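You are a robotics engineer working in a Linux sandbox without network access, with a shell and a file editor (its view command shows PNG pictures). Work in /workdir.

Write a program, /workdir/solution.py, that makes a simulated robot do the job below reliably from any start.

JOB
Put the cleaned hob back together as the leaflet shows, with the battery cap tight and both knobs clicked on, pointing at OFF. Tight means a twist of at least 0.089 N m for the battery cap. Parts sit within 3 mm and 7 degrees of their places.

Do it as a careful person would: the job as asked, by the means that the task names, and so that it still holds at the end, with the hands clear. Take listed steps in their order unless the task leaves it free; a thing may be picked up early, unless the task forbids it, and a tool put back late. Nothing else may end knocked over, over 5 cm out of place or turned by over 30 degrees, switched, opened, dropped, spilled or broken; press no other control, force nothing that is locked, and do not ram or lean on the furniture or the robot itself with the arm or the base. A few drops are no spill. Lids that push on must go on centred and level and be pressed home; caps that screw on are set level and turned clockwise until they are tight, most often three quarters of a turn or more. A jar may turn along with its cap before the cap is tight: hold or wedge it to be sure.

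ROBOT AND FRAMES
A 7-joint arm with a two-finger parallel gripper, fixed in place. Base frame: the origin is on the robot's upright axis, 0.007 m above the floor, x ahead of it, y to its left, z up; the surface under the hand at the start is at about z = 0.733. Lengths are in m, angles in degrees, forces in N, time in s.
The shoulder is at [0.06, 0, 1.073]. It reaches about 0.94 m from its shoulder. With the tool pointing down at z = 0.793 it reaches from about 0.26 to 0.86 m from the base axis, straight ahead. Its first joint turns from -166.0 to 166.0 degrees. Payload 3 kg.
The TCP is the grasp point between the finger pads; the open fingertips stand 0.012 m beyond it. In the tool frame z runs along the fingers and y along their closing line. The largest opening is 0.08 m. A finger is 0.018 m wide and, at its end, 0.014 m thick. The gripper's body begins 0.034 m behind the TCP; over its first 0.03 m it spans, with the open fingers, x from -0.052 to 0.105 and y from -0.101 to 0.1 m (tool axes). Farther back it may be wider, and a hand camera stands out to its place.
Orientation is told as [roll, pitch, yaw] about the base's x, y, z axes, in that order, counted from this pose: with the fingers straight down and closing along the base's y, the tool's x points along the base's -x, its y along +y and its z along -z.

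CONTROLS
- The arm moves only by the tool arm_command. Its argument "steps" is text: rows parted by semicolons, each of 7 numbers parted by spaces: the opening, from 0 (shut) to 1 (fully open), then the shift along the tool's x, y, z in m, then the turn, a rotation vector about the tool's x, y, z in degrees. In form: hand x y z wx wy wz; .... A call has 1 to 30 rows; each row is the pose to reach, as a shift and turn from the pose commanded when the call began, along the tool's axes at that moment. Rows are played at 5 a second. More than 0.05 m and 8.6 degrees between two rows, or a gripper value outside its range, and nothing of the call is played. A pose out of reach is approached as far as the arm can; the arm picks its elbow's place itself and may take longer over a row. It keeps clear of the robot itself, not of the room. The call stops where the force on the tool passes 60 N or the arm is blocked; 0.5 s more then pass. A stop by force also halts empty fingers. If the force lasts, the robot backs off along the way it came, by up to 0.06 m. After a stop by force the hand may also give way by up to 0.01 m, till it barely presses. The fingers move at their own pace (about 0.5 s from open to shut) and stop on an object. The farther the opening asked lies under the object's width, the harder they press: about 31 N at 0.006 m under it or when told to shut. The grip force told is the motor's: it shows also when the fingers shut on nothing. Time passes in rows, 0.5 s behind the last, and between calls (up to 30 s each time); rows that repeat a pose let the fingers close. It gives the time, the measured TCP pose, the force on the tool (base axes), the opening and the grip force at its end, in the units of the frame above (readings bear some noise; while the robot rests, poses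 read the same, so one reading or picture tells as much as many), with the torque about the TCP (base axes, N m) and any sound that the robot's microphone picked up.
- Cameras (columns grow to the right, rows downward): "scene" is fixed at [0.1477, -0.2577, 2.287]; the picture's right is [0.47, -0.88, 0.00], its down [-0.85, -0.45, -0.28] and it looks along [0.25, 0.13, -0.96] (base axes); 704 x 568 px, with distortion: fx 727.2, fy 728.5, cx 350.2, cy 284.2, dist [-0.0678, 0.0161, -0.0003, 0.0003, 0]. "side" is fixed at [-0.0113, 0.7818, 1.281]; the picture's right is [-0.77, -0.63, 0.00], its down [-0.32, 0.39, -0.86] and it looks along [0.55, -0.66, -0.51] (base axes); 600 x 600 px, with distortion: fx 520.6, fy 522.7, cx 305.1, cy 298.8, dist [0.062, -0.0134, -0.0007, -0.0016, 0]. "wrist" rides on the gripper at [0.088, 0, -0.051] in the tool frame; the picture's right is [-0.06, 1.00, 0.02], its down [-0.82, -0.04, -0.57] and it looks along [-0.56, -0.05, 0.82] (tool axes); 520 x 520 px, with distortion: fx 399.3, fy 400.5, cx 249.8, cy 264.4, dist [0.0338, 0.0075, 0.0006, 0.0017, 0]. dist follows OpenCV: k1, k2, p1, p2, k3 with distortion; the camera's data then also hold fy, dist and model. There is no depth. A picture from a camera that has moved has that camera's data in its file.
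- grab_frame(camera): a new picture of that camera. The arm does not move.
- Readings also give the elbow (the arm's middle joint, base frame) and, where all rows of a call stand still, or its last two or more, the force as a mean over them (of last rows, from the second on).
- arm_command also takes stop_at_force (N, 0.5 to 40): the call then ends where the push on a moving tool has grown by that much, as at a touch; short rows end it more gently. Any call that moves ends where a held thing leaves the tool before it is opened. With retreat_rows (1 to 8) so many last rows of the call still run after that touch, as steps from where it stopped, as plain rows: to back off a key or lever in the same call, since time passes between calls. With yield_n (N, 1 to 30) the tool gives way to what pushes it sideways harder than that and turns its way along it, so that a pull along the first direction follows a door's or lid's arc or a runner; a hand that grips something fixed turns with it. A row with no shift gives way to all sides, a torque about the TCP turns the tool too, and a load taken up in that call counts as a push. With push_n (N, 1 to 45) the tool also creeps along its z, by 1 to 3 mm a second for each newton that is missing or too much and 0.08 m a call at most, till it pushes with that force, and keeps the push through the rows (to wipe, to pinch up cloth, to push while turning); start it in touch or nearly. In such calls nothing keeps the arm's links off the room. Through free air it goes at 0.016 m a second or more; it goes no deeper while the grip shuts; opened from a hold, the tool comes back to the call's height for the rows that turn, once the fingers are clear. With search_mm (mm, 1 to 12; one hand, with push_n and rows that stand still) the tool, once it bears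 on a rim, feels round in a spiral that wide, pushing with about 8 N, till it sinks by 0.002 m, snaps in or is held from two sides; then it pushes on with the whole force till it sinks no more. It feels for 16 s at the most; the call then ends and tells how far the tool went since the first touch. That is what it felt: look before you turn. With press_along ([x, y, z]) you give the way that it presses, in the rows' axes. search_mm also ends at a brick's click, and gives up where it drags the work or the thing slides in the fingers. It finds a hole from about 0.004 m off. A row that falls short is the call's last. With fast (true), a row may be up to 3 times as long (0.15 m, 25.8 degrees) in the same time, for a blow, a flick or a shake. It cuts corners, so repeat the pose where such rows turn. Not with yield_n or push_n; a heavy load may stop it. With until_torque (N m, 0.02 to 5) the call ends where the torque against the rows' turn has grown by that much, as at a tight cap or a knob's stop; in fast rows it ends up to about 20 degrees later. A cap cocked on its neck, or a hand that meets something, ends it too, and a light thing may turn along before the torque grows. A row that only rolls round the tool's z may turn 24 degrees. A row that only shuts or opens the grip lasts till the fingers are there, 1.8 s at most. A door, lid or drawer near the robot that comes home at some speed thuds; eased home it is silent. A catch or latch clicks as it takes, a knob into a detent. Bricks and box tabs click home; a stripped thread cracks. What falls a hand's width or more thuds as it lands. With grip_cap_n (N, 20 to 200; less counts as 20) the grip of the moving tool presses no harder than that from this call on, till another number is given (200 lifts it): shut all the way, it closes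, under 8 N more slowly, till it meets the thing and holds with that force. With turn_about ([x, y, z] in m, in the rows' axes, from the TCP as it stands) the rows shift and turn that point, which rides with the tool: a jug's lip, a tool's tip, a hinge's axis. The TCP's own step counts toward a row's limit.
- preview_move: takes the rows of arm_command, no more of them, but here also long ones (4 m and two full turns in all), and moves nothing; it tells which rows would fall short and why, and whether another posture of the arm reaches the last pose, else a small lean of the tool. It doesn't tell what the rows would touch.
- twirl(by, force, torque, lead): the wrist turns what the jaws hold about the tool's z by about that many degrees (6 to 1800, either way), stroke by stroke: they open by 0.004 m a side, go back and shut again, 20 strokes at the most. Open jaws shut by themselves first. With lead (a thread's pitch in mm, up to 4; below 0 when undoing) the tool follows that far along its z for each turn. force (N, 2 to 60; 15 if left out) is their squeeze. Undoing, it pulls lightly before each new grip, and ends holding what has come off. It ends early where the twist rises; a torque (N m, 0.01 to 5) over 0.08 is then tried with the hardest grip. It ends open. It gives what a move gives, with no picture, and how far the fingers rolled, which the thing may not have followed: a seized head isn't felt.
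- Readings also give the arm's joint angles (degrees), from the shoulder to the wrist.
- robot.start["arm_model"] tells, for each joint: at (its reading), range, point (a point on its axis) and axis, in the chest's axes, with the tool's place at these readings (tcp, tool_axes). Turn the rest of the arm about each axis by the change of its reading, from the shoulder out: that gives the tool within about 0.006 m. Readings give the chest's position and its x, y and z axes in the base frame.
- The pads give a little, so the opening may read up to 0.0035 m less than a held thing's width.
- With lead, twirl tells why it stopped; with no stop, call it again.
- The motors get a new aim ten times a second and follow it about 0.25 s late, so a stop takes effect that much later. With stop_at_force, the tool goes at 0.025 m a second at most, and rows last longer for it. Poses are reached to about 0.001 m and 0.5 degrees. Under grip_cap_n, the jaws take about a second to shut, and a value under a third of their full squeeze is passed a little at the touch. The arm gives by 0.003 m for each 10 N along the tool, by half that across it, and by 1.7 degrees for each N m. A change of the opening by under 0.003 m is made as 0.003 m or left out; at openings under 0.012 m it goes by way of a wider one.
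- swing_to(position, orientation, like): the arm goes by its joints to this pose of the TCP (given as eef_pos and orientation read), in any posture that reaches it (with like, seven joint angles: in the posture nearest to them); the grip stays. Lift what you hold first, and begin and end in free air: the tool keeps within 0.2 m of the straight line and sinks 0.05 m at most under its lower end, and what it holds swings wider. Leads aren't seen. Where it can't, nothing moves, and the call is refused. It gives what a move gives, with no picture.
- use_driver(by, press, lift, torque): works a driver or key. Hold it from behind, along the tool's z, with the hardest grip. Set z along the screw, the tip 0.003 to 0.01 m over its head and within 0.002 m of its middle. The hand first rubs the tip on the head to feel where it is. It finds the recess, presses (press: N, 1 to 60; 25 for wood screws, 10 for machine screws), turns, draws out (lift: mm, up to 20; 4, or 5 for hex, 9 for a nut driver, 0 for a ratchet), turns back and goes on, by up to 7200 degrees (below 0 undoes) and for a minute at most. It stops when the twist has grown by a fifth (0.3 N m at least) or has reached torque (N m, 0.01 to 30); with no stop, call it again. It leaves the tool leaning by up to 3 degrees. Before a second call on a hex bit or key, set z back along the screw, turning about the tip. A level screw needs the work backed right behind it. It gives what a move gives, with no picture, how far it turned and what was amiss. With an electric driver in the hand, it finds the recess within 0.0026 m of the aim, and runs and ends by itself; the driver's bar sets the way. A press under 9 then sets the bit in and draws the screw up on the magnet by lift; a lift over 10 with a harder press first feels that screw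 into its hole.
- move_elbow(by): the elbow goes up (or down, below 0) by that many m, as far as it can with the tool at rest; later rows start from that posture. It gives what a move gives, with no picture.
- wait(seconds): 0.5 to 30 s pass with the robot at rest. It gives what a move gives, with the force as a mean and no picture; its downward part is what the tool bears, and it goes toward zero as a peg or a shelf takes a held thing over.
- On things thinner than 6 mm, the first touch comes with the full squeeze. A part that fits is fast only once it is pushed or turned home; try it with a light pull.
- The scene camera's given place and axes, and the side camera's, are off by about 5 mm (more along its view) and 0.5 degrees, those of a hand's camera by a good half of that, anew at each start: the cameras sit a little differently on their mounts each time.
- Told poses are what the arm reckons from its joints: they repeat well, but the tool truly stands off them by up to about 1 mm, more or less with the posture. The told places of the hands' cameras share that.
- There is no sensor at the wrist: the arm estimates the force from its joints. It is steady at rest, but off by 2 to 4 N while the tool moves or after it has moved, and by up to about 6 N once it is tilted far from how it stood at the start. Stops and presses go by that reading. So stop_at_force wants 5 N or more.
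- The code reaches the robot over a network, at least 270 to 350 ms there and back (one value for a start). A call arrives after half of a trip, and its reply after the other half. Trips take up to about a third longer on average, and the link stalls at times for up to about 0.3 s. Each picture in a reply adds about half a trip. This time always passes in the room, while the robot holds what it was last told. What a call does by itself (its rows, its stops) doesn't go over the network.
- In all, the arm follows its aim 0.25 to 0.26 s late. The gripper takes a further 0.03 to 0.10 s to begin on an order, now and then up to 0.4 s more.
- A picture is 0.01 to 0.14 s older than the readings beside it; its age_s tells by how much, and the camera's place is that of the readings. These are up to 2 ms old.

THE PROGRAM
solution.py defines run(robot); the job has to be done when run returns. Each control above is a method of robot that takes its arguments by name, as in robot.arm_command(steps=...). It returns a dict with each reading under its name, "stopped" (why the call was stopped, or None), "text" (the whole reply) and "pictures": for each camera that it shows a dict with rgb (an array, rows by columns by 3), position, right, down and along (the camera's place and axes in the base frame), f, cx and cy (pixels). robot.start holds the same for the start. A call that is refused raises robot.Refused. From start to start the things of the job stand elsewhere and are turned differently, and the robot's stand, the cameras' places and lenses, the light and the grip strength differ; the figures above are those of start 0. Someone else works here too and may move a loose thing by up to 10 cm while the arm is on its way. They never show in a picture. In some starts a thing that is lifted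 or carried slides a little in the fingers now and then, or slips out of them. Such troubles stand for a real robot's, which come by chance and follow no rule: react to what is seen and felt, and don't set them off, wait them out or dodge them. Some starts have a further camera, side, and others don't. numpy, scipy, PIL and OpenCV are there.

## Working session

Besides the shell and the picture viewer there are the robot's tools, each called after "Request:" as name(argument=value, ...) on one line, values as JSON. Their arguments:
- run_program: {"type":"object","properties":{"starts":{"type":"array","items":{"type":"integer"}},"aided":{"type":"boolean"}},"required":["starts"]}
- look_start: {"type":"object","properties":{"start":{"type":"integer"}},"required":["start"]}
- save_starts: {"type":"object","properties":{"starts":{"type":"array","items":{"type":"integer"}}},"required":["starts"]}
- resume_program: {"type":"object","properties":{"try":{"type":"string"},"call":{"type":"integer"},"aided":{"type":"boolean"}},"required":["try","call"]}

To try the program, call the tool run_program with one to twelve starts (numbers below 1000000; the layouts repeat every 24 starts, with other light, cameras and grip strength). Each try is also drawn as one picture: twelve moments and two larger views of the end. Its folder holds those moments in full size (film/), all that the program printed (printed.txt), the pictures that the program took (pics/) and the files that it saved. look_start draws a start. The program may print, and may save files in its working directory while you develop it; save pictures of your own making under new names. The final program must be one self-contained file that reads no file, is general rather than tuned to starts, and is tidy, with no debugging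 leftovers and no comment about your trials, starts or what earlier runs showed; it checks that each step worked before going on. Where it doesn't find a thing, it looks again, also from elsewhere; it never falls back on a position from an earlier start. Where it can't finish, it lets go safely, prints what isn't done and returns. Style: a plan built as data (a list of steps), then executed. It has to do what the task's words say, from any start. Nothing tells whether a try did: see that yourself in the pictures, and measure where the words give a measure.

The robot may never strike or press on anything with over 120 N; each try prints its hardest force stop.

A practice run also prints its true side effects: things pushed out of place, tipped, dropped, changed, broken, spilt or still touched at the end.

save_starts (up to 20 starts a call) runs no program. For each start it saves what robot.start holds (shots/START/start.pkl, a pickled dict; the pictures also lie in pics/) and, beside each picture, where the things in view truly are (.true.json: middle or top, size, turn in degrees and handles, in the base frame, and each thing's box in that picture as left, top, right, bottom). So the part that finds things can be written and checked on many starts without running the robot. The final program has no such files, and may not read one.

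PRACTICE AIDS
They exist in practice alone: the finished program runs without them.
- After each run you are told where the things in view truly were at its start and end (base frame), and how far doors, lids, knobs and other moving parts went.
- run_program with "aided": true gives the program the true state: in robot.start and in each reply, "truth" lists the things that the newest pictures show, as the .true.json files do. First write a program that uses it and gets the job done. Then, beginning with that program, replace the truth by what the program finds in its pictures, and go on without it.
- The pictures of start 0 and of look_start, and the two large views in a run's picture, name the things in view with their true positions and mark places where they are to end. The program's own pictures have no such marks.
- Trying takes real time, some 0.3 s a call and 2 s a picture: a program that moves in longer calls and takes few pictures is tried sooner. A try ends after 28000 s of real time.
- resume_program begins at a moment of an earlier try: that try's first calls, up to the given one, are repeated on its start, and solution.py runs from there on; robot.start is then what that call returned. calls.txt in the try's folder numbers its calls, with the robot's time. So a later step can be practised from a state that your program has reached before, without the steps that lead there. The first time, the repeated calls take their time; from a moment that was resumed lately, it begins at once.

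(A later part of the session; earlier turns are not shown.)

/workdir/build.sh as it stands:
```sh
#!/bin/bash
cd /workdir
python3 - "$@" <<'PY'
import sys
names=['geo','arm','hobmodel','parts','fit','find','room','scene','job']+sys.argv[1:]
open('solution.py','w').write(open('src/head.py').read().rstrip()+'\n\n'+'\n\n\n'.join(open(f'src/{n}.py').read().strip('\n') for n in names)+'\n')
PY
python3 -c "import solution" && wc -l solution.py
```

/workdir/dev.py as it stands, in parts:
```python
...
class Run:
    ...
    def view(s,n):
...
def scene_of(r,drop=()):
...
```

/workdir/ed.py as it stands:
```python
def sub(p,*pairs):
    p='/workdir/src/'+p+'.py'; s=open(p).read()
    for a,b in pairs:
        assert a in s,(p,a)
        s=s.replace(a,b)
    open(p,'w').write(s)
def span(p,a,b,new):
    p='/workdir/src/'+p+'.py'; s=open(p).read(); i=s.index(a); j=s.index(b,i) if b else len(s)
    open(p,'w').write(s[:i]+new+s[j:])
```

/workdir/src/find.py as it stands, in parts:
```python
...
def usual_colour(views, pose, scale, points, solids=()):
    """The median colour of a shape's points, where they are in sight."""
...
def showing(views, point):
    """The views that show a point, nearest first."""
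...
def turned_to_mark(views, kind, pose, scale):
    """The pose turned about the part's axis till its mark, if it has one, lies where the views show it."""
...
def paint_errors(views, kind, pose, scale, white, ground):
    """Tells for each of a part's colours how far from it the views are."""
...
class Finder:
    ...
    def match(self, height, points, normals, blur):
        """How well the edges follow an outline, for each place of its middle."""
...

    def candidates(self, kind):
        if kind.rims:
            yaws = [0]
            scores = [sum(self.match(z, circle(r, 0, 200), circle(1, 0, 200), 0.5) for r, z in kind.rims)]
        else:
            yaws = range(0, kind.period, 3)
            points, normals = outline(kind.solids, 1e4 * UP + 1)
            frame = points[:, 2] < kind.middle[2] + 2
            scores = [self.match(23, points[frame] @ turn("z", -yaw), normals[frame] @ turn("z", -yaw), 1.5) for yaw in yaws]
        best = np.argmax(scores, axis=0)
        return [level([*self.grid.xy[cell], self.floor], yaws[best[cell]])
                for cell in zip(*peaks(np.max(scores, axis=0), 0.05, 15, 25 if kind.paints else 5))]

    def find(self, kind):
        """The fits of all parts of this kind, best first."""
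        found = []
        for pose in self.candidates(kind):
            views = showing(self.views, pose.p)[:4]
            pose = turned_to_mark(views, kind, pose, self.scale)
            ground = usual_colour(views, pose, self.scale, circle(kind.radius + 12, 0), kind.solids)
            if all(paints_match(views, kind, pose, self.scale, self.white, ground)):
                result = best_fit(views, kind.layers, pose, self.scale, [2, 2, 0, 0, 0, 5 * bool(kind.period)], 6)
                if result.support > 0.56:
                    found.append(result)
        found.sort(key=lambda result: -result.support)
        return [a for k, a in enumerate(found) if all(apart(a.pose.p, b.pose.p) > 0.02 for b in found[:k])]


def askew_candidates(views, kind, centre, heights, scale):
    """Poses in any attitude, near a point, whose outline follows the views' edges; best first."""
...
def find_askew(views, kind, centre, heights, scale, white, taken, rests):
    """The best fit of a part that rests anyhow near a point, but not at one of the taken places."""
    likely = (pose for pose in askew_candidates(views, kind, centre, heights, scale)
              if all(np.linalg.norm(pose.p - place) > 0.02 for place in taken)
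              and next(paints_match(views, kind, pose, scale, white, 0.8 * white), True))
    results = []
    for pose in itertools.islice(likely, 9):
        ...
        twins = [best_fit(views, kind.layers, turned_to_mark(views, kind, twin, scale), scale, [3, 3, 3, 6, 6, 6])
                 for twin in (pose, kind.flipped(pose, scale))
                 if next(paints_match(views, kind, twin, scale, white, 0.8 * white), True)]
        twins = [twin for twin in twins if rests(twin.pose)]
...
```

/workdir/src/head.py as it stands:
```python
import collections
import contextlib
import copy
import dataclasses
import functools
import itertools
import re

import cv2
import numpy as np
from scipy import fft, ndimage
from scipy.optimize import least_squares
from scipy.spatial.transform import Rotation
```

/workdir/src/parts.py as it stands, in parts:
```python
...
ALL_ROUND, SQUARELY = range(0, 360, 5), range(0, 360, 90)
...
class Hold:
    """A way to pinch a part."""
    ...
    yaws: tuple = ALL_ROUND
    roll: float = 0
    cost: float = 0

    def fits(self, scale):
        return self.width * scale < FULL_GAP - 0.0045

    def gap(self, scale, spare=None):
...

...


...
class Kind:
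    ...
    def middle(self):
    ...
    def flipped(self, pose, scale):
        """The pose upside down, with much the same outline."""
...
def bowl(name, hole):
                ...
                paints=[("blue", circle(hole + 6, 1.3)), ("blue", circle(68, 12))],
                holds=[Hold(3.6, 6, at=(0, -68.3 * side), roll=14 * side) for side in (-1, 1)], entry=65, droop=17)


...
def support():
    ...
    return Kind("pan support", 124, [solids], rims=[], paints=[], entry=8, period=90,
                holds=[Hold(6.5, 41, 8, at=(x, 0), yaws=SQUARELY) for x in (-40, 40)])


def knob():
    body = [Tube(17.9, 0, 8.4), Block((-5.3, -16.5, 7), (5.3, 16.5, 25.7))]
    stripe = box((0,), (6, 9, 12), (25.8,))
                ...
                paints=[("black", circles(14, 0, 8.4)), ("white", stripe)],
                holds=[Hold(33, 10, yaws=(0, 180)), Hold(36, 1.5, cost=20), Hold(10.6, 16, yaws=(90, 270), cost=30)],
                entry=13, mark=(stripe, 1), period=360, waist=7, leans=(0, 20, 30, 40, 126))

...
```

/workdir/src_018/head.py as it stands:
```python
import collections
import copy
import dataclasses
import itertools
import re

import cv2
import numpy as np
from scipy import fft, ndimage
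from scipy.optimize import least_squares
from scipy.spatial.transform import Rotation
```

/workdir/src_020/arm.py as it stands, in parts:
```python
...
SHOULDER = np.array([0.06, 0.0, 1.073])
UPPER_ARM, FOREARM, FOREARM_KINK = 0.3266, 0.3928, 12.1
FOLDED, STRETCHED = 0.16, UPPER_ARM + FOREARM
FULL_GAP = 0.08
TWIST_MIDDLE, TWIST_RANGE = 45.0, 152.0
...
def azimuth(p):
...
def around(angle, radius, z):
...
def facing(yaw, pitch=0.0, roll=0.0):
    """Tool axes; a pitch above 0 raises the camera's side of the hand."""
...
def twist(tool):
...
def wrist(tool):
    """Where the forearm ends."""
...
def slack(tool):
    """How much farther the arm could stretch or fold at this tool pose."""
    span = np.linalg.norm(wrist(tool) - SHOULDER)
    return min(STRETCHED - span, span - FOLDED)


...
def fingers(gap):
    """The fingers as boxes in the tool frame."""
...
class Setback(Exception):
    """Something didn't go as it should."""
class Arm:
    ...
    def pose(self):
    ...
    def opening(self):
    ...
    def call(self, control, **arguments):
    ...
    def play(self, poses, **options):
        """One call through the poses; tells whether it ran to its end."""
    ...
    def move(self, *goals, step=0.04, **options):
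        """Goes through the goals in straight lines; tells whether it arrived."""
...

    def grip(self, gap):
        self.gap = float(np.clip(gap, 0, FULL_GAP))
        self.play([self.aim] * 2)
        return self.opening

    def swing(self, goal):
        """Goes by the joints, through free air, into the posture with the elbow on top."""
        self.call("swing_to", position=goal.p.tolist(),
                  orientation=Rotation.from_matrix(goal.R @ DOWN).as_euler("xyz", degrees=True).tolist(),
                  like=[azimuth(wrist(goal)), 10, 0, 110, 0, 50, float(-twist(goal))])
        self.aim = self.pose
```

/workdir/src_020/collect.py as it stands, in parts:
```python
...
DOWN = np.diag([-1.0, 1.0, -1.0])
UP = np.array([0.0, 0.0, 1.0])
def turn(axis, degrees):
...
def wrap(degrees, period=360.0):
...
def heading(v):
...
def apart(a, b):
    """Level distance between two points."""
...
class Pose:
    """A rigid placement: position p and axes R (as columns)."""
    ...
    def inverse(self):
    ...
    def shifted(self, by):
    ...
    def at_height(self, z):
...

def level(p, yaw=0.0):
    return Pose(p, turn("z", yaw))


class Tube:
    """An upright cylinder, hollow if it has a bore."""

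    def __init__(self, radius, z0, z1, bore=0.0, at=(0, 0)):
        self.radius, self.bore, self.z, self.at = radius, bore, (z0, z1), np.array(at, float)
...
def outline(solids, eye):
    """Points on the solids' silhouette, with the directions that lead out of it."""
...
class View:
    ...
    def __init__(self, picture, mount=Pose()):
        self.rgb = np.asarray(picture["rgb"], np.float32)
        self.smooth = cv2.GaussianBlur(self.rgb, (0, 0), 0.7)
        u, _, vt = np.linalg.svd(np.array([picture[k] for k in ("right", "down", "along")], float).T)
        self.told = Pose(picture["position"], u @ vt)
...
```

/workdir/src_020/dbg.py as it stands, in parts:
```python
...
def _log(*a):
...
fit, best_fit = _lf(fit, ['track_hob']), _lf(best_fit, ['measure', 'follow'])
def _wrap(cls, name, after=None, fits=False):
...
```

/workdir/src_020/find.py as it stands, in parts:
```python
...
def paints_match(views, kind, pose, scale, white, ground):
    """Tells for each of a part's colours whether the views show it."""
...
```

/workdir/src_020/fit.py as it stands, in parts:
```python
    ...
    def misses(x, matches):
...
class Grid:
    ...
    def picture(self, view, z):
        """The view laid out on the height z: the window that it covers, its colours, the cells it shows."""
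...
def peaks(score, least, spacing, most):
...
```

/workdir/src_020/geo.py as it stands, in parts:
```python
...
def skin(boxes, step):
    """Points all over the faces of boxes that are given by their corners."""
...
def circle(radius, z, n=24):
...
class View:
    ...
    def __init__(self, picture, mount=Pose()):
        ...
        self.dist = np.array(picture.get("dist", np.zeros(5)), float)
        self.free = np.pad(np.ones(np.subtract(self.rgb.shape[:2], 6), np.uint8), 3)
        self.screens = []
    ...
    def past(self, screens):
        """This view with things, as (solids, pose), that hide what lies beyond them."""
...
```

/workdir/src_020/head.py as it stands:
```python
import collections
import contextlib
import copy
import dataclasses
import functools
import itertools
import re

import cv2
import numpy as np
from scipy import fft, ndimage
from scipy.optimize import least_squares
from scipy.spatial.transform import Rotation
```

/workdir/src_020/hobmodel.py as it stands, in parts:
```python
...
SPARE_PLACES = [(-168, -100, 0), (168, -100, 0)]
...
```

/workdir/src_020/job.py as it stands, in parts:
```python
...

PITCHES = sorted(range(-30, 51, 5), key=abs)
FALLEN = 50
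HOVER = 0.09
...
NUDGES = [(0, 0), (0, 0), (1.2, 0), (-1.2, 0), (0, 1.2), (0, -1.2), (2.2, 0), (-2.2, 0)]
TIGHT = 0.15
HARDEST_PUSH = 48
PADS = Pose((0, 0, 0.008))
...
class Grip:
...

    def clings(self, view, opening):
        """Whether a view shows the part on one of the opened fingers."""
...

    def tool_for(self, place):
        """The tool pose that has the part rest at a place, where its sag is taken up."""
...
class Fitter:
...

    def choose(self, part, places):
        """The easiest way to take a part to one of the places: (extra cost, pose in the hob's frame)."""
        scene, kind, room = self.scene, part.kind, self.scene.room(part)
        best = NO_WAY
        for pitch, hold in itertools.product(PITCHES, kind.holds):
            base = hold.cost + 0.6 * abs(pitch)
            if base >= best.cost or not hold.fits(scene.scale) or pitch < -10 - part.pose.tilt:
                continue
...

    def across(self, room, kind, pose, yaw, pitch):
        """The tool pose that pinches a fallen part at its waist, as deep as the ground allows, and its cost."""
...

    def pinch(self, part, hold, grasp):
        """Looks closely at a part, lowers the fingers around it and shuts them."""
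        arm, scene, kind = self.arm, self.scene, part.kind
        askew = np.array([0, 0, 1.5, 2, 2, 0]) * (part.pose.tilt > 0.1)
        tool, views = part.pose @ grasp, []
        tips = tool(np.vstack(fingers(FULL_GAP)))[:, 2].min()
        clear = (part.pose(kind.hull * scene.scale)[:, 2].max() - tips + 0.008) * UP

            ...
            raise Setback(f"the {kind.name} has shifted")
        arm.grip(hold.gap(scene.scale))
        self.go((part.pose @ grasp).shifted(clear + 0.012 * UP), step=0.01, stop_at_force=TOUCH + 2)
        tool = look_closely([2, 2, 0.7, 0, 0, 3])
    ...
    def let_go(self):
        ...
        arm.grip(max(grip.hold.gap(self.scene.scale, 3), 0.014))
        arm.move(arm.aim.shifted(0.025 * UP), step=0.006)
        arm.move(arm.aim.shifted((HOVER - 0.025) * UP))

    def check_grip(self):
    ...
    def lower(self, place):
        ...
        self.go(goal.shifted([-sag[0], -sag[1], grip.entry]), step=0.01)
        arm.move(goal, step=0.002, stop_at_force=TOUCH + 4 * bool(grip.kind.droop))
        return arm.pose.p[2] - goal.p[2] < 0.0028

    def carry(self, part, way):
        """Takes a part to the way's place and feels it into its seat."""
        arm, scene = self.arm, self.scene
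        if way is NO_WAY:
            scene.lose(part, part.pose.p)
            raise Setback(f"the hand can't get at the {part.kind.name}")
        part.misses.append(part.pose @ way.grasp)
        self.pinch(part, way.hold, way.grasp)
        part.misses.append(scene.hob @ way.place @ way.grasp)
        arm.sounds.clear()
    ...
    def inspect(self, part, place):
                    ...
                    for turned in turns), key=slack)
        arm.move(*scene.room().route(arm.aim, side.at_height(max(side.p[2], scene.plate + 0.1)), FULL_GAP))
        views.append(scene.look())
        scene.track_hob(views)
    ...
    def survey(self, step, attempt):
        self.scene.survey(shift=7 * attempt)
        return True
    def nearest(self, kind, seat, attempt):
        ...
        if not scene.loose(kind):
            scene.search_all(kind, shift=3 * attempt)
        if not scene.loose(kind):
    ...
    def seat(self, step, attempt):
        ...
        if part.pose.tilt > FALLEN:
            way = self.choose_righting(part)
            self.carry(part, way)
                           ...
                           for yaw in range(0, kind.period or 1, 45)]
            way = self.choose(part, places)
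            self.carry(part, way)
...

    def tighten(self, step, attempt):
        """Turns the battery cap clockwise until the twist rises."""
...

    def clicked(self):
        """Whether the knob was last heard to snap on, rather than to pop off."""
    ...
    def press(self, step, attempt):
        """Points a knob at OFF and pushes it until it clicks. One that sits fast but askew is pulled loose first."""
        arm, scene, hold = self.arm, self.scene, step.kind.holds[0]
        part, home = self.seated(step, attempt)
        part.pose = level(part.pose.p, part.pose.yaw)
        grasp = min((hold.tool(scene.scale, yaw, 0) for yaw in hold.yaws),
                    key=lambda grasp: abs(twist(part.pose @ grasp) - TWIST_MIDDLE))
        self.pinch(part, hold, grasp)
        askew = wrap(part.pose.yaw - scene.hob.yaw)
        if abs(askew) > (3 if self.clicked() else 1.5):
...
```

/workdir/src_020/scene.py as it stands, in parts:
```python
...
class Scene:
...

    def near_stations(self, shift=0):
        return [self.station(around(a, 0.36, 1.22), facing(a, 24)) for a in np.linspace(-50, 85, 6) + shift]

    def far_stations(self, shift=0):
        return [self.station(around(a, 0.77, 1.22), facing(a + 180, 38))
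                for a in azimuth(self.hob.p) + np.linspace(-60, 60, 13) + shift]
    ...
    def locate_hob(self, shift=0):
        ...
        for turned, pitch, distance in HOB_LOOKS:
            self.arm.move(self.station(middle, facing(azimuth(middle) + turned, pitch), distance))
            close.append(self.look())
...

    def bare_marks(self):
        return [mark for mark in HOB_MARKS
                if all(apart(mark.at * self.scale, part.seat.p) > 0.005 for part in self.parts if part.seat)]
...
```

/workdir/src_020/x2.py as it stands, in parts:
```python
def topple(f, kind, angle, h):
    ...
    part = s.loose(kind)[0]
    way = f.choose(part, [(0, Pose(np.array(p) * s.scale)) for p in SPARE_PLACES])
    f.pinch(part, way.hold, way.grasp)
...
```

```bash
cd /workdir && (nohup python3 t13.py 1 > v/o1.txt 2>&1 &) ; sleep 20; cat > /tmp/e1.py <<'EOF'
from ed import *
# B: memory
sub('geo', ('''        self.rgb = np.asarray(picture["rgb"], np.float32)
        self.smooth = cv2.GaussianBlur(self.rgb, (0, 0), 0.7)
''', '''        self.smooth = cv2.GaussianBlur(np.asarray(picture["rgb"], np.float32), (0, 0), 0.7)
'''), ('np.subtract(self.rgb.shape[:2], 6)', 'np.subtract(self.smooth.shape[:2], 6)'),
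('''def level(p, yaw=0.0):
    return Pose(p, turn("z", yaw))
''', '''def level(p, yaw=0.0):
    return Pose(p, turn("z", yaw))


def swung(pose, pivot, degrees):
    """The pose turned about the upright line through a point."""
    return level(pivot, degrees) @ pose.shifted(-pivot)
'''))
# D, E
sub('arm', ('FOLDED, STRETCHED = 0.16,', 'FOLDED, STRETCHED = 0.208,'),
('''    span = np.linalg.norm(wrist(tool) - SHOULDER)
    return min(STRETCHED - span, span - FOLDED)
''', '''    x, y, z = wrist(tool) - SHOULDER
    return min(STRETCHED - np.linalg.norm([x, y, z]), np.linalg.norm([x, y, max(z, 0)]) - FOLDED)


def within_reach(tool):
    """The tool pose, moved toward the robot or away from it as far as the arm needs."""
    outward = turn("z", azimuth(tool.p))[:, 0]
    return min((tool.shifted(k / 100 * outward) for k in sorted(range(-15, 21), key=abs)), key=lambda t: slack(t) < 0.015)
'''))
span('arm', '    def grip(self, gap):', None, '''    def grip(self, gap):
        """Sets the fingers and waits till they are there or hold something; gives their opening."""
        self.gap = float(np.clip(gap, 0, FULL_GAP))
        for _ in range(3):
            self.play([self.aim] * 2)
            if self.opening > self.gap - 0.002 and (self.opening < self.gap + 0.002 or self.reading["grasp_force"] > 10):
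                break
        return self.opening

    def swing(self, goal):
        """Goes by the joints, through free air, into the posture with the elbow on top."""
        back = azimuth(self.aim.p) - azimuth(goal.p)
        for short in np.linspace(back, 0, int(abs(back) / 60) + 2)[1:]:
            tool = swung(goal, SHOULDER, short)
            self.call("swing_to", position=tool.p.tolist(),
                      orientation=Rotation.from_matrix(tool.R @ DOWN).as_euler("xyz", degrees=True).tolist(),
                      like=[azimuth(wrist(tool)), 10, 0, 110, 0, 50, float(-twist(tool))])
            self.aim = self.pose
''')
sub('scene', ('self.arm.move(self.station(middle, facing(azimuth(middle) + turned, pitch), distance))',
 'self.arm.move(within_reach(self.station(middle, facing(azimuth(middle) + turned, pitch), distance)))'),
('''    def near_stations(self, shift=0):
        return [self.station(around(a, 0.36, 1.22), facing(a, 24)) for a in np.linspace(-50, 85, 6) + shift]

    def far_stations(self, shift=0):
''','''    def near_stations(self, shift):
        return [self.station(around(a, 0.36, 1.22), facing(a, 24)) for a in np.linspace(-50, 85, 6) + shift]

    def far_stations(self, shift):
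'''))
sub('job', ('self.scene.survey(shift=7 * attempt)', 'self.scene.survey(shift=wrap(7 * attempt, 30))'),
 ('scene.search_all(kind, shift=3 * attempt)', 'scene.search_all(kind, shift=wrap(4 + 7 * attempt, 30))'))
EOF
python3 /tmp/e1.py 2>&1 || PYTHONPATH=. python3 /tmp/e1.py; grep -n "grasp_force" runs/030*/log.txt | head -2; grep -h "grasp_force\|grip" runs/030*/calls.txt | head -3; grep STROKE runs/030*/log.txt | cut -c1-150
```

```text
[17] STROKE 0 0.02/9 0.04/8 0.11/6 0.01/8 0.05/9 -0.10/10 0.0282 []
[27] STROKE 1 0.16/-1 0.09/-1 0.04/0 0.02/2 0.01/1 -0.06/0 0.0288 []
[37] STROKE 2 -0.02/7 0.03/6 0.06/5 -0.03/4 -0.06/5 -0.10/5 0.0282 []
[47] STROKE 3 0.00/0 0.10/4 -0.02/3 0.09/1 0.03/4 0.02/1 0.0282 []
[57] STROKE 4 0.22/0 0.01/7 0.05/6 0.04/1 0.12/10 -0.08/6 0.0285 []
[67] STROKE 5 0.15/-2 0.05/-1 0.15/-1 0.03/0 0.00/-4 -0.14/-4 0.0282 []
[77] STROKE 6 0.10/18 0.08/10 0.03/7 0.11/9 -0.04/9 0.01/9 0.0282 []
[87] STROKE 7 0.14/13 0.17/6 0.08/6 0.06/10 0.02/6 -0.04/3 0.0285 []
[97] STROKE 8 0.02/2 0.15/0 -0.02/0 -0.11/0 -0.01/1 0.05/0 0.0282 []
[107] STROKE 9 0.12/11 0.69/4 0.70/0 0.49/5 0.46/8 0.40/4 0.0282 []
[117] STROKE 10 0.76/1 0.48/-1 0.68/1 0.53/0 0.66/-1 0.44/-2 0.0282 []
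[127] STROKE 11 0.66/4 0.56/3 0.73/3 0.59/3 0.61/5 0.37/3 0.0282 []
```

```bash
cd /workdir && cat > /tmp/e2.py <<'EOF'
from ed import *
sub('parts', ('''    roll: float = 0
    cost: float = 0
''', '''    roll: float = 0
    pitch: float = 10       # the least lean of the hand; a pad that lies along a round wall may cling to it
    cost: float = 0
'''),
('roll=14 * side)', 'roll=14 * side, pitch=0)'),
('yaws=SQUARELY) for', 'yaws=SQUARELY, pitch=0) for'),
('''holds=[Hold(33, 10, yaws=(0, 180)), Hold(36, 1.5, cost=20), Hold(10.6, 16, yaws=(90, 270), cost=30)],
                entry=13,''', '''holds=[*FIN_HOLDS, Hold(36, 1.5, cost=20)],
                entry=13,'''),
('''def knob():
''', '''FIN_HOLDS = [Hold(33, 10, yaws=(0, 180), pitch=0), Hold(10.6, 16, yaws=(90, 270), pitch=0, cost=30)]


def knob():
'''))
span('job', '    def clings(self', '    def tool_for', '')
sub('job', ('''    def choose(self, part, places):
''', '''    def choose(self, part, holds, places):
'''), ('''itertools.product(PITCHES, kind.holds):
            base = hold.cost + 0.6 * abs(pitch)
''', '''itertools.product(PITCHES, holds):
            base = hold.cost + 0.6 * abs(pitch) + 100 * (abs(pitch) < hold.pitch)
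'''), ('way = self.choose(part, places)', 'way = self.choose(part, kind.holds, places)'),
('PITCHES = sorted(range(-30, 51, 5), key=abs)', 'PITCHES = sorted(range(50, -31, -5), key=abs)'),
('TIGHT = 0.15\n', 'TIGHT = 0.2\nSTROKE, TWIST_HOLD = 80, Hold(30, 5, spare=3.5)\n'),
('''        arm.move(arm.aim.shifted(0.025 * UP), step=0.006)
        arm.move(arm.aim.shifted((HOVER - 0.025) * UP))
''', '''        over = arm.aim.shifted(HOVER * UP)
        arm.move(arm.aim.shifted(0.025 * UP), step=0.006)
        arm.move(over)
'''),
('''        arm.move(goal, step=0.002, stop_at_force=TOUCH + 4 * bool(grip.kind.droop))
''', '''        touch = TOUCH + 4 * bool(grip.kind.droop)
        if arm.move(goal.shifted(0.004 * UP), step=0.002, stop_at_force=touch):
            arm.move(goal, step=0.001, stop_at_force=touch)
'''),
('''        arm.move(*scene.room().route(arm.aim, side.at_height(max(side.p[2], scene.plate + 0.1)), FULL_GAP))
''', '''        side = within_reach(side.at_height(max(side.p[2], scene.plate + 0.1)))
        arm.move(*scene.room().route(arm.aim, side, FULL_GAP))
'''),
('''        arm, scene, hold = self.arm, self.scene, step.kind.holds[0]
''', '''        arm, scene = self.arm, self.scene
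'''),
('''        grasp = min((hold.tool(scene.scale, yaw, 0) for yaw in hold.yaws),
                    key=lambda grasp: abs(twist(part.pose @ grasp) - TWIST_MIDDLE))
        self.pinch(part, hold, grasp)
''', '''        self.pinch(part, self.choose(part, FIN_HOLDS, [(0, home)]))
'''),
('''    def pinch(self, part, hold, grasp):
        """Looks closely at a part, lowers the fingers around it and shuts them."""
        arm, scene, kind = self.arm, self.scene, part.kind
''', '''    def pinch(self, part, way):
        """Looks closely at a part, lowers the fingers around it and shuts them."""
        arm, scene, kind, hold, grasp = self.arm, self.scene, part.kind, way.hold, way.grasp
        if way is NO_WAY:
            scene.lose(part, part.pose.p)
            raise Setback(f"the hand can't get at the {kind.name}")
'''),
('''        tool, views = part.pose @ grasp, []
''', '''        tool, views = part.pose @ grasp, []
        part.misses.append(tool)
'''),
('''        if way is NO_WAY:
            scene.lose(part, part.pose.p)
            raise Setback(f"the hand can't get at the {part.kind.name}")
        part.misses.append(part.pose @ way.grasp)
        self.pinch(part, way.hold, way.grasp)
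''', '''        self.pinch(part, way)
'''))
span('job', '    def tighten(self', '    def clicked', '''    def stroke(self, part):
        """Turns the pinched cap clockwise and goes back with open fingers; gives the twist that the cap bore."""
        arm, start = self.arm, self.arm.aim
        arm.grip(0)
        turning = [swung(start, part.pose.p, -by).shifted(-0.0012 * UP) for by in range(0, STROKE + 1, 4)]
        if not arm.play(turning, until_torque=TIGHT + 0.1):
            arm.play([swung(arm.aim, part.pose.p, -2)] * 2)
        held = arm.reading["moment"][2]
        arm.grip(TWIST_HOLD.gap(self.scene.scale))
        borne = held - arm.reading["moment"][2]
        self.go(start)
        return borne

    def tighten(self, step, attempt):
        """Turns the battery cap until it has borne a firm twist twice running."""
        part, home = self.seated(step, attempt)
        part.pose = level(part.pose.p)
        grasp = TWIST_HOLD.tool(self.scene.scale, azimuth(part.pose.p) + STROKE / 2, 25)
        self.pinch(part, Way(0, TWIST_HOLD, grasp, home))
        twists = (self.stroke(part) for _ in range(24))
        tight = any(min(pair) > TIGHT for pair in itertools.pairwise(twists))
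        self.let_go()
        if not (self.inspect(part, home) and tight):
            raise Setback("the battery cap is not tight")
        return True

''')
sub('x2', ('f.choose(part, [', 'f.choose(part, kind.holds, ['), ('f.pinch(part, way.hold, way.grasp)', 'f.pinch(part, way)'))
open('/workdir/src/dbg.py','a').write('''
_wrap(Fitter, 'stroke', lambda f, r, t, part: _log('STROKE %.2f' % r, f.arm.sounds))
''')
EOF
PYTHONPATH=. python3 /tmp/e2.py; ls v/cands*; cat v/o1.txt
```

```text
ls: cannot access 'v/cands*': No such file or directory
```

```bash
cd /workdir && cat > /tmp/e3.py <<'EOF'
from ed import *
span('job', '    def across(self', '    def pinch(self', '''    def astride(self, room, hold, pose, yaw, pitch):
        """The tool pose that pinches a fallen part, as deep as the ground allows, and its cost."""
        tips = skin(fingers(hold.gap(self.scene.scale)), 0.003)
        lowest_tip = Pose((-0.009 * np.clip(pitch / 40, -1, 1), 0, 0.012))
        tool = Pose(pose(hold.tips * self.scene.scale * UP) - 0.01 * UP, facing(yaw, pitch)) @ lowest_tip.inverse()
        tool = tool.shifted(np.clip(room.overlap(tool(tips), 0) + 0.001, 0, 0.008) * UP)
        return tool, room.cost(tool, tips) + hold.cost

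    def choose_righting(self, part, room):
        """The easiest way to stand a fallen part up, or else to lay it where that can be done next.

        It ends at the plate's edge, which the camera can dip past.
        """
        scene, kind, tilt, best = self.scene, part.kind, part.pose.tilt, NO_WAY
        sides, ends = Hold(2 * kind.radius, kind.waist, 6), Hold(kind.height, kind.height / 2, cost=20)
        pinches = [(sides, by, (*kind.leans, tilt)) for by in range(0, 360, 20 if tilt > 170 else 180)]
        pinches += [(ends, by, (tilt,)) for by in (90, 270) if abs(tilt - 90) < 10]
        for pitch, (hold, by, leans) in itertools.product((50, 40, 30, 15, 0, -15), pinches):
            yaw = heading(part.pose.R[:, 2]) + by
            tool, cost = self.astride(room, hold, part.pose, yaw, pitch)
            if cost >= best.cost or not hold.fits(scene.scale):
                continue
            tips, grasp = skin(fingers(hold.gap(scene.scale, 3)), 0.003), part.pose.inverse() @ tool
            toward_top = yaw if tilt > 170 else yaw - by
            for (rank, lean), spare, turned in itertools.product(enumerate(leans), SPARE_PLACES, range(0, 360, 15)):
                axes = turn("zyz", [-toward_top, lean - tilt, turned]) @ part.pose.R
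                place = Pose(np.array(spare) * scene.scale, axes) @ Pose(-kind.middle * scene.scale)
                dip, lying = 180 - (place @ grasp).tilt, lean >= min(tilt, 90)
                total = cost + part.doubt(tool) + 10 * rank + 0.6 * dip + 80 * lying + 120 * (lean == tilt)
                if total >= best.cost or dip > 61 or lean > tilt + 5:
                    continue
                lowest = min(place(kind.edges * scene.scale)[:, 2].min(), (place @ grasp)(tips)[:, 2].min() - 0.0005)
                place = place.shifted(-lowest * UP)
                arrival = scene.hob @ place @ grasp
                total += room.cost(arrival, tips) + part.doubt(arrival)
                if lying:
                    total += self.astride(room, sides, scene.hob @ place, scene.hob.yaw + turned, 50)[1]
                if total < best.cost:
                    best = Way(total, hold, grasp, place)
        return best

''')
sub('job', ('way = self.choose_righting(part)', 'way = self.choose_righting(part, scene.room(part))'))
sub('x2', ('f.choose_righting(part)', 'f.choose_righting(part, s.room(part))'))
EOF
PYTHONPATH=. python3 /tmp/e3.py; sleep 400; ls v/cands*; cat v/o1.txt; ps aux | grep t13 | cut -c1-80
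```

```text
agent     3117  0.0  0.0   4320  2636 ?        S    21:37   0:00 grep t13ls: cannot access 'v/cands*': No such file or directory
```

```bash
cd /workdir && for i in $(seq 56); do [ -f v/cands0.pkl ] && break; sleep 10; done; ls v/cands*; ps aux | grep t13 | cut -c1-80
```

```text
v/cands0.pkl
agent     3165  0.0  0.0   4320  2688 ?        S    21:42   0:00 grep t13
```

```bash
cd /workdir && for i in $(seq 56); do [ -f v/cands1.pkl ] && break; sleep 10; done; cat > t14.py <<'EOF'
import pickle,collections,numpy as np,glob
o=sum((pickle.load(open(f,'rb')) for f in glob.glob('v/cands?.pkl')),[])
K=collections.defaultdict(list)
for r in o: K[r[1]].append(r)
for k,R in K.items():
    T=[r for r in R if r[3]]; F=[r for r in R if not r[3]]
    best={}
    for r in T:
        key=(r[0],tuple((r[8]/0.1).round())) if k in('knob','pan support') else r[0]
        if key not in best or r[5]-r[4]>best[key][5]-best[key][4]: best[key]=r
    B=list(best.values())
    print(k,len(B),'ranks',sorted(r[2] for r in B)[-4:],'err',np.round(sorted(r[4] for r in B)[-3:],2),'sup',np.round(sorted(r[5] for r in B)[:3],2),'merit',round(min(r[5]-r[4] for r in B),2))
    for r in sorted(F,key=lambda r:r[4]-r[5])[:4]: print('    F',r[0],r[2],round(r[4],2),round(r[5],2),r[6],r[7],r[8])
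print(len({r[0] for r in o}))
EOF
python3 t14.py
```

```text
wide-holed drip bowl 16 ranks [0, 0, 0, 0] err [0. 0. 0.] sup [0.69 0.69 0.7 ] merit 0.69
    F 0 5 0.1 0.52 1 [] [ 0.159 -0.152]
    F 124 1 0.0 0.38 4 ['narrow-holed drip bowl'] [ 0.736 -0.225]
    F 130 130 0.05 0.42 1 [] [ 0.195 -0.168]
    F 135 1 0.0 0.37 4 ['narrow-holed drip bowl'] [0.65 0.41]
narrow-holed drip bowl 16 ranks [0, 0, 0, 0] err [0. 0. 0.] sup [0.66 0.73 0.73] merit 0.66
    F 135 13 0.03 0.44 1 [] [-0.183  0.162]
    F 135 12 0.01 0.39 1 [] [-0.17   0.163]
    F 130 65 0.01 0.3 1 [] [0.041 0.241]
    F 127 8 0.07 0.35 1 [] [-0.168  0.163]
large burner head 16 ranks [0, 0, 0, 0] err [0. 0. 0.] sup [0.79 0.8  0.82] merit 0.79
    F 132 11 0.0 0.51 1 [] [1.096 0.479]
    F 126 1 0.06 0.53 4 ['small burner head'] [ 0.763 -0.265]
    F 131 6 0.0 0.47 1 [] [1.046 0.697]
    F 132 4 0.0 0.46 2 [] [1.119 0.351]
small burner head 16 ranks [0, 0, 0, 0] err [0. 0. 0.] sup [0.81 0.81 0.82] merit 0.81
    F 5 58 0.0 0.6 1 [] [1.144 0.602]
    F 131 6 0.0 0.54 1 [] [1.047 0.697]
    F 123 15 0.0 0.52 1 [] [1.015 0.746]
    F 123 79 0.0 0.49 4 [] [0.808 0.141]
large flame ring 16 ranks [0, 0, 0, 0] err [0. 0. 0.] sup [0.87 0.89 0.9 ] merit 0.87
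    F 5 3 0.0 0.44 4 ['small flame ring'] [ 0.705 -0.164]
    F 135 2 0.0 0.43 4 ['small flame ring'] [ 0.554 -0.38 ]
    F 122 117 0.0 0.32 4 [] [0.93  0.442]
    F 127 3 0.02 0.34 4 ['small flame ring'] [0.462 0.498]
small flame ring 16 ranks [0, 0, 0, 0] err [0.   0.   0.05] sup [0.89 0.9  0.91] merit 0.89
    F 135 3 0.0 0.54 4 ['large flame ring'] [ 0.751 -0.159]
    F 5 4 0.0 0.48 4 ['large flame ring'] [0.717 0.216]
    F 132 1 0.0 0.45 4 ['large flame ring'] [0.647 0.623]
    F 135 6 0.06 0.45 4 ['gas knob'] [0.457 0.523]
large burner cap 16 ranks [1, 1, 1, 1] err [0. 0. 0.] sup [0.89 0.91 0.91] merit 0.89
    F 134 133 0.0 0.42 1 [] [0.219 0.111]
    F 134 36 0.0 0.41 1 [] [ 0.174 -0.163]
    F 136 25 0.08 0.44 4 [] [ 0.899 -0.09 ]
    F 129 86 0.02 0.35 4 [] [0.939 0.066]
small burner cap 16 ranks [1, 1, 1, 1] err [0. 0. 0.] sup [0.99 1.   1.  ] merit 0.99
    F 130 3 0.23 0.84 4 ['large burner head'] [ 0.646 -0.555]
    F 136 61 0.0 0.5 4 [] [ 0.889 -0.098]
    F 132 138 0.0 0.5 2 [] [1.114 0.318]
    F 127 3 0.29 0.78 4 ['large burner head'] [0.654 0.115]
battery 16 ranks [0, 0, 0, 0] err [0. 0. 0.] sup [0.87 0.88 0.88] merit 0.87
    F 0 5 0.14 0.9 1 [] [0.486 0.905]
    F 0 8 0.12 0.83 1 [] [0.485 0.921]
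    F 0 6 0.11 0.73 1 [] [0.479 0.996]
    F 5 27 0.06 0.67 4 [] [0.823 0.036]
battery cap 16 ranks [0, 0, 0, 0] err [0. 0. 0.] sup [0.86 0.91 0.92] merit 0.86
    F 130 100 0.0 0.37 3 [] [ 0.958 -0.409]
    F 132 146 0.0 0.35 4 [] [ 0.963 -0.24 ]
    F 134 27 0.0 0.29 4 [] [ 0.882 -0.408]
    F 136 37 0.18 0.36 4 [] [0.994 0.439]
knob 32 ranks [2, 2, 2, 4] err [0. 0. 0.] sup [0.9  0.92 0.92] merit 0.9
    F 129 24 0.0 0.47 1 [] [0.547 0.964]
    F 136 11 0.0 0.46 4 [] [ 0.886 -0.227]
    F 124 0 0.14 0.58 4 ['small flame ring'] [0.652 0.12 ]
    F 127 18 0.02 0.46 1 [] [-0.077 -0.295]
pan support 32 ranks [1, 1, 1, 1] err [0 0 0] sup [0.87 0.9  0.92] merit 0.87
    F 130 2 0 0.43 3 [] [0.395 0.194]
    F 122 2 0 0.4 3 [] [0.308 0.373]
    F 135 2 0 0.39 3 [] [ 0.328 -0.29 ]
    F 127 3 0 0.38 1 [] [ 0.193 -0.44 ]
16
```

```bash
cd /workdir && cat > /tmp/e4.py <<'EOF'
from ed import *
span('find', '    def candidates(self', '        found.sort(key=lambda result: -result.support)', '''    def candidates(self, kind):
        best, yaws = np.zeros((2, *self.grid.shape), np.float32)
        for radius, z in kind.rims:
            best += self.match(z, circle(radius, 0, 200), circle(1, 0, 200), 0.5)
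        if not kind.rims:
            points, normals = outline(kind.solids, 1e4 * UP + 1)
            frame = points[:, 2] < kind.middle[2] + 2
            for yaw in range(0, kind.period, 3):
                score = self.match(23, points[frame] @ turn("z", -yaw), normals[frame] @ turn("z", -yaw), 1.5)
                yaws[score > best], best = yaw, np.maximum(score, best)
        return [level([*self.grid.xy[cell], self.floor], yaws[cell])
                for cell in zip(*peaks(best, 0.04, 15, 20 if kind.paints else 5))]

    def find(self, kind):
        """The fits of all parts of this kind, best first; colours that are off count against their support."""
        found = []
        for pose in self.candidates(kind):
            views = showing(self.views, pose.p)[:4]
            pose = turned_to_mark(views, kind, pose, self.scale)
            ground = usual_colour(views, pose, self.scale, circle(kind.radius + 12, 0), kind.solids)
            doubt = 2 * sum(paint_errors(views, kind, pose, self.scale, self.white, ground)) + 0.15 * (len(views) < 2)
            if doubt < 0.35:
                result = best_fit(views, kind.layers, pose, self.scale, [2, 2, 0, 0, 0, 5 * bool(kind.period)], 6)
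                if result.support - doubt > 0.55:
                    found.append(result._replace(support=result.support - doubt))
''')
span('find', '    likely = (pose', '    results = []', '''    def coloured(pose):
        return next(paint_errors(views, kind, pose, scale, white, 0.8 * white), 0) < 0.04

    likely = (pose for pose in askew_candidates(views, kind, centre, heights, scale)
              if all(np.linalg.norm(pose.p - place) > 0.02 for place in taken) and coloured(pose))
''')
sub('find', ('''kind.flipped(pose, scale))
                 if next(paints_match(views, kind, twin, scale, white, 0.8 * white), True)]''', 'kind.flipped(pose, scale)) if coloured(twin)]'))
EOF
PYTHONPATH=. python3 /tmp/e4.py; sed -i 's/v\.rgb\[/v.smooth[/' dev.py; grep -n "\.rgb" *.py | grep -v "^solution\|^t[0-9]\|^m[0-9]" | head; ./build.sh dbg
cat > t15.py <<'EOF'
from dev import *
import sys
for d in sorted(glob.glob('runs/020*/survey.pkl'))[:12]:
    name=d.split('/')[1]; r=Run(name); s=scene_of(r); L=open(r.d+'/log.txt').read(); out=[]
    for m in re.finditer(r'\[(\d+)\] WAY ([a-z -]+) \[ *([-\d.]+) +([-\d.]+) +([-\d.]+) *\]',L):
        n=int(m[1]); p=np.array([float(m[k]) for k in (3,4,5)])/1e3
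        c=[q for q in s.parts if q.kind.name==m[2]]
        if c: s.parts.remove(min(c,key=lambda q:apart(q.pose.p,p)))
        nxt=[i for i in r.files if i>n]
        if not nxt or not c: continue
        v=r.view(min(nxt))
        for o in s.parts:
            if apart(o.pose.p,p)>0.2+o.kind.radius/1e3: continue
            f=best_fit(s.screened([v],o),o.kind.plain_layers,o.pose,s.scale,[2,2,0,0,0,1])
            out.append(f"{'*' if f.support<0.5 and f.points>30 else ''}{f.support:.2f}/{f.points}"+(f"({min(nxt)} {o.kind.name})" if f.support<0.5 and f.points>30 else ''))
    print(name,len(out),sum(o.endswith('/0') for o in out),[o for o in out if o[0]=='*'])
EOF
python3 t15.py
```

```text
1783 solution.py
020_start125 22 10 []
020_start126 18 5 []
020_start127 8 5 []
020_start129 18 5 []
020_start130 11 7 []
020_start131 13 3 []
020_start132 16 5 []
020_start134 23 9 []
020_start135 22 8 []
020_start136 20 8 ['*0.02/242(263 pan support)']
```

```bash
cd /workdir && cat > /tmp/e5.py <<'EOF'
from ed import *
sub('scene', ('''    def bare_marks(self):
''', '''    def check_neighbours(self, part, view):
        """Looks anew for a loose part near this one that isn't where the view should show it."""
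        for other in self.parts:
            near = apart(other.pose.p, part.pose.p) < (200 + other.kind.radius) * self.scale
            if near and other is not part and not other.seat:
                found = best_fit(self.screened([view], other), other.kind.plain_layers, other.pose, self.scale, [2, 2])
                if found.points > 40 and found.support < 0.3:
                    self.lose(other, other.pose.p)
                    raise Setback(f"the {other.kind.name} has been moved")

    def bare_marks(self):
'''))
sub('job', ('''        arm.grip(hold.gap(scene.scale))
        self.go((part.pose''', '''        scene.check_neighbours(part, views[0])
        arm.grip(hold.gap(scene.scale))
        self.go((part.pose'''))
EOF
PYTHONPATH=. python3 /tmp/e5.py; ./build.sh dbg; (nohup sh -c 'while true; do free -m | awk "NR==2{print \$7}"; sleep 10; done' > /tmp/mem.txt 2>&1 &)
```

```text
1794 solution.py
```

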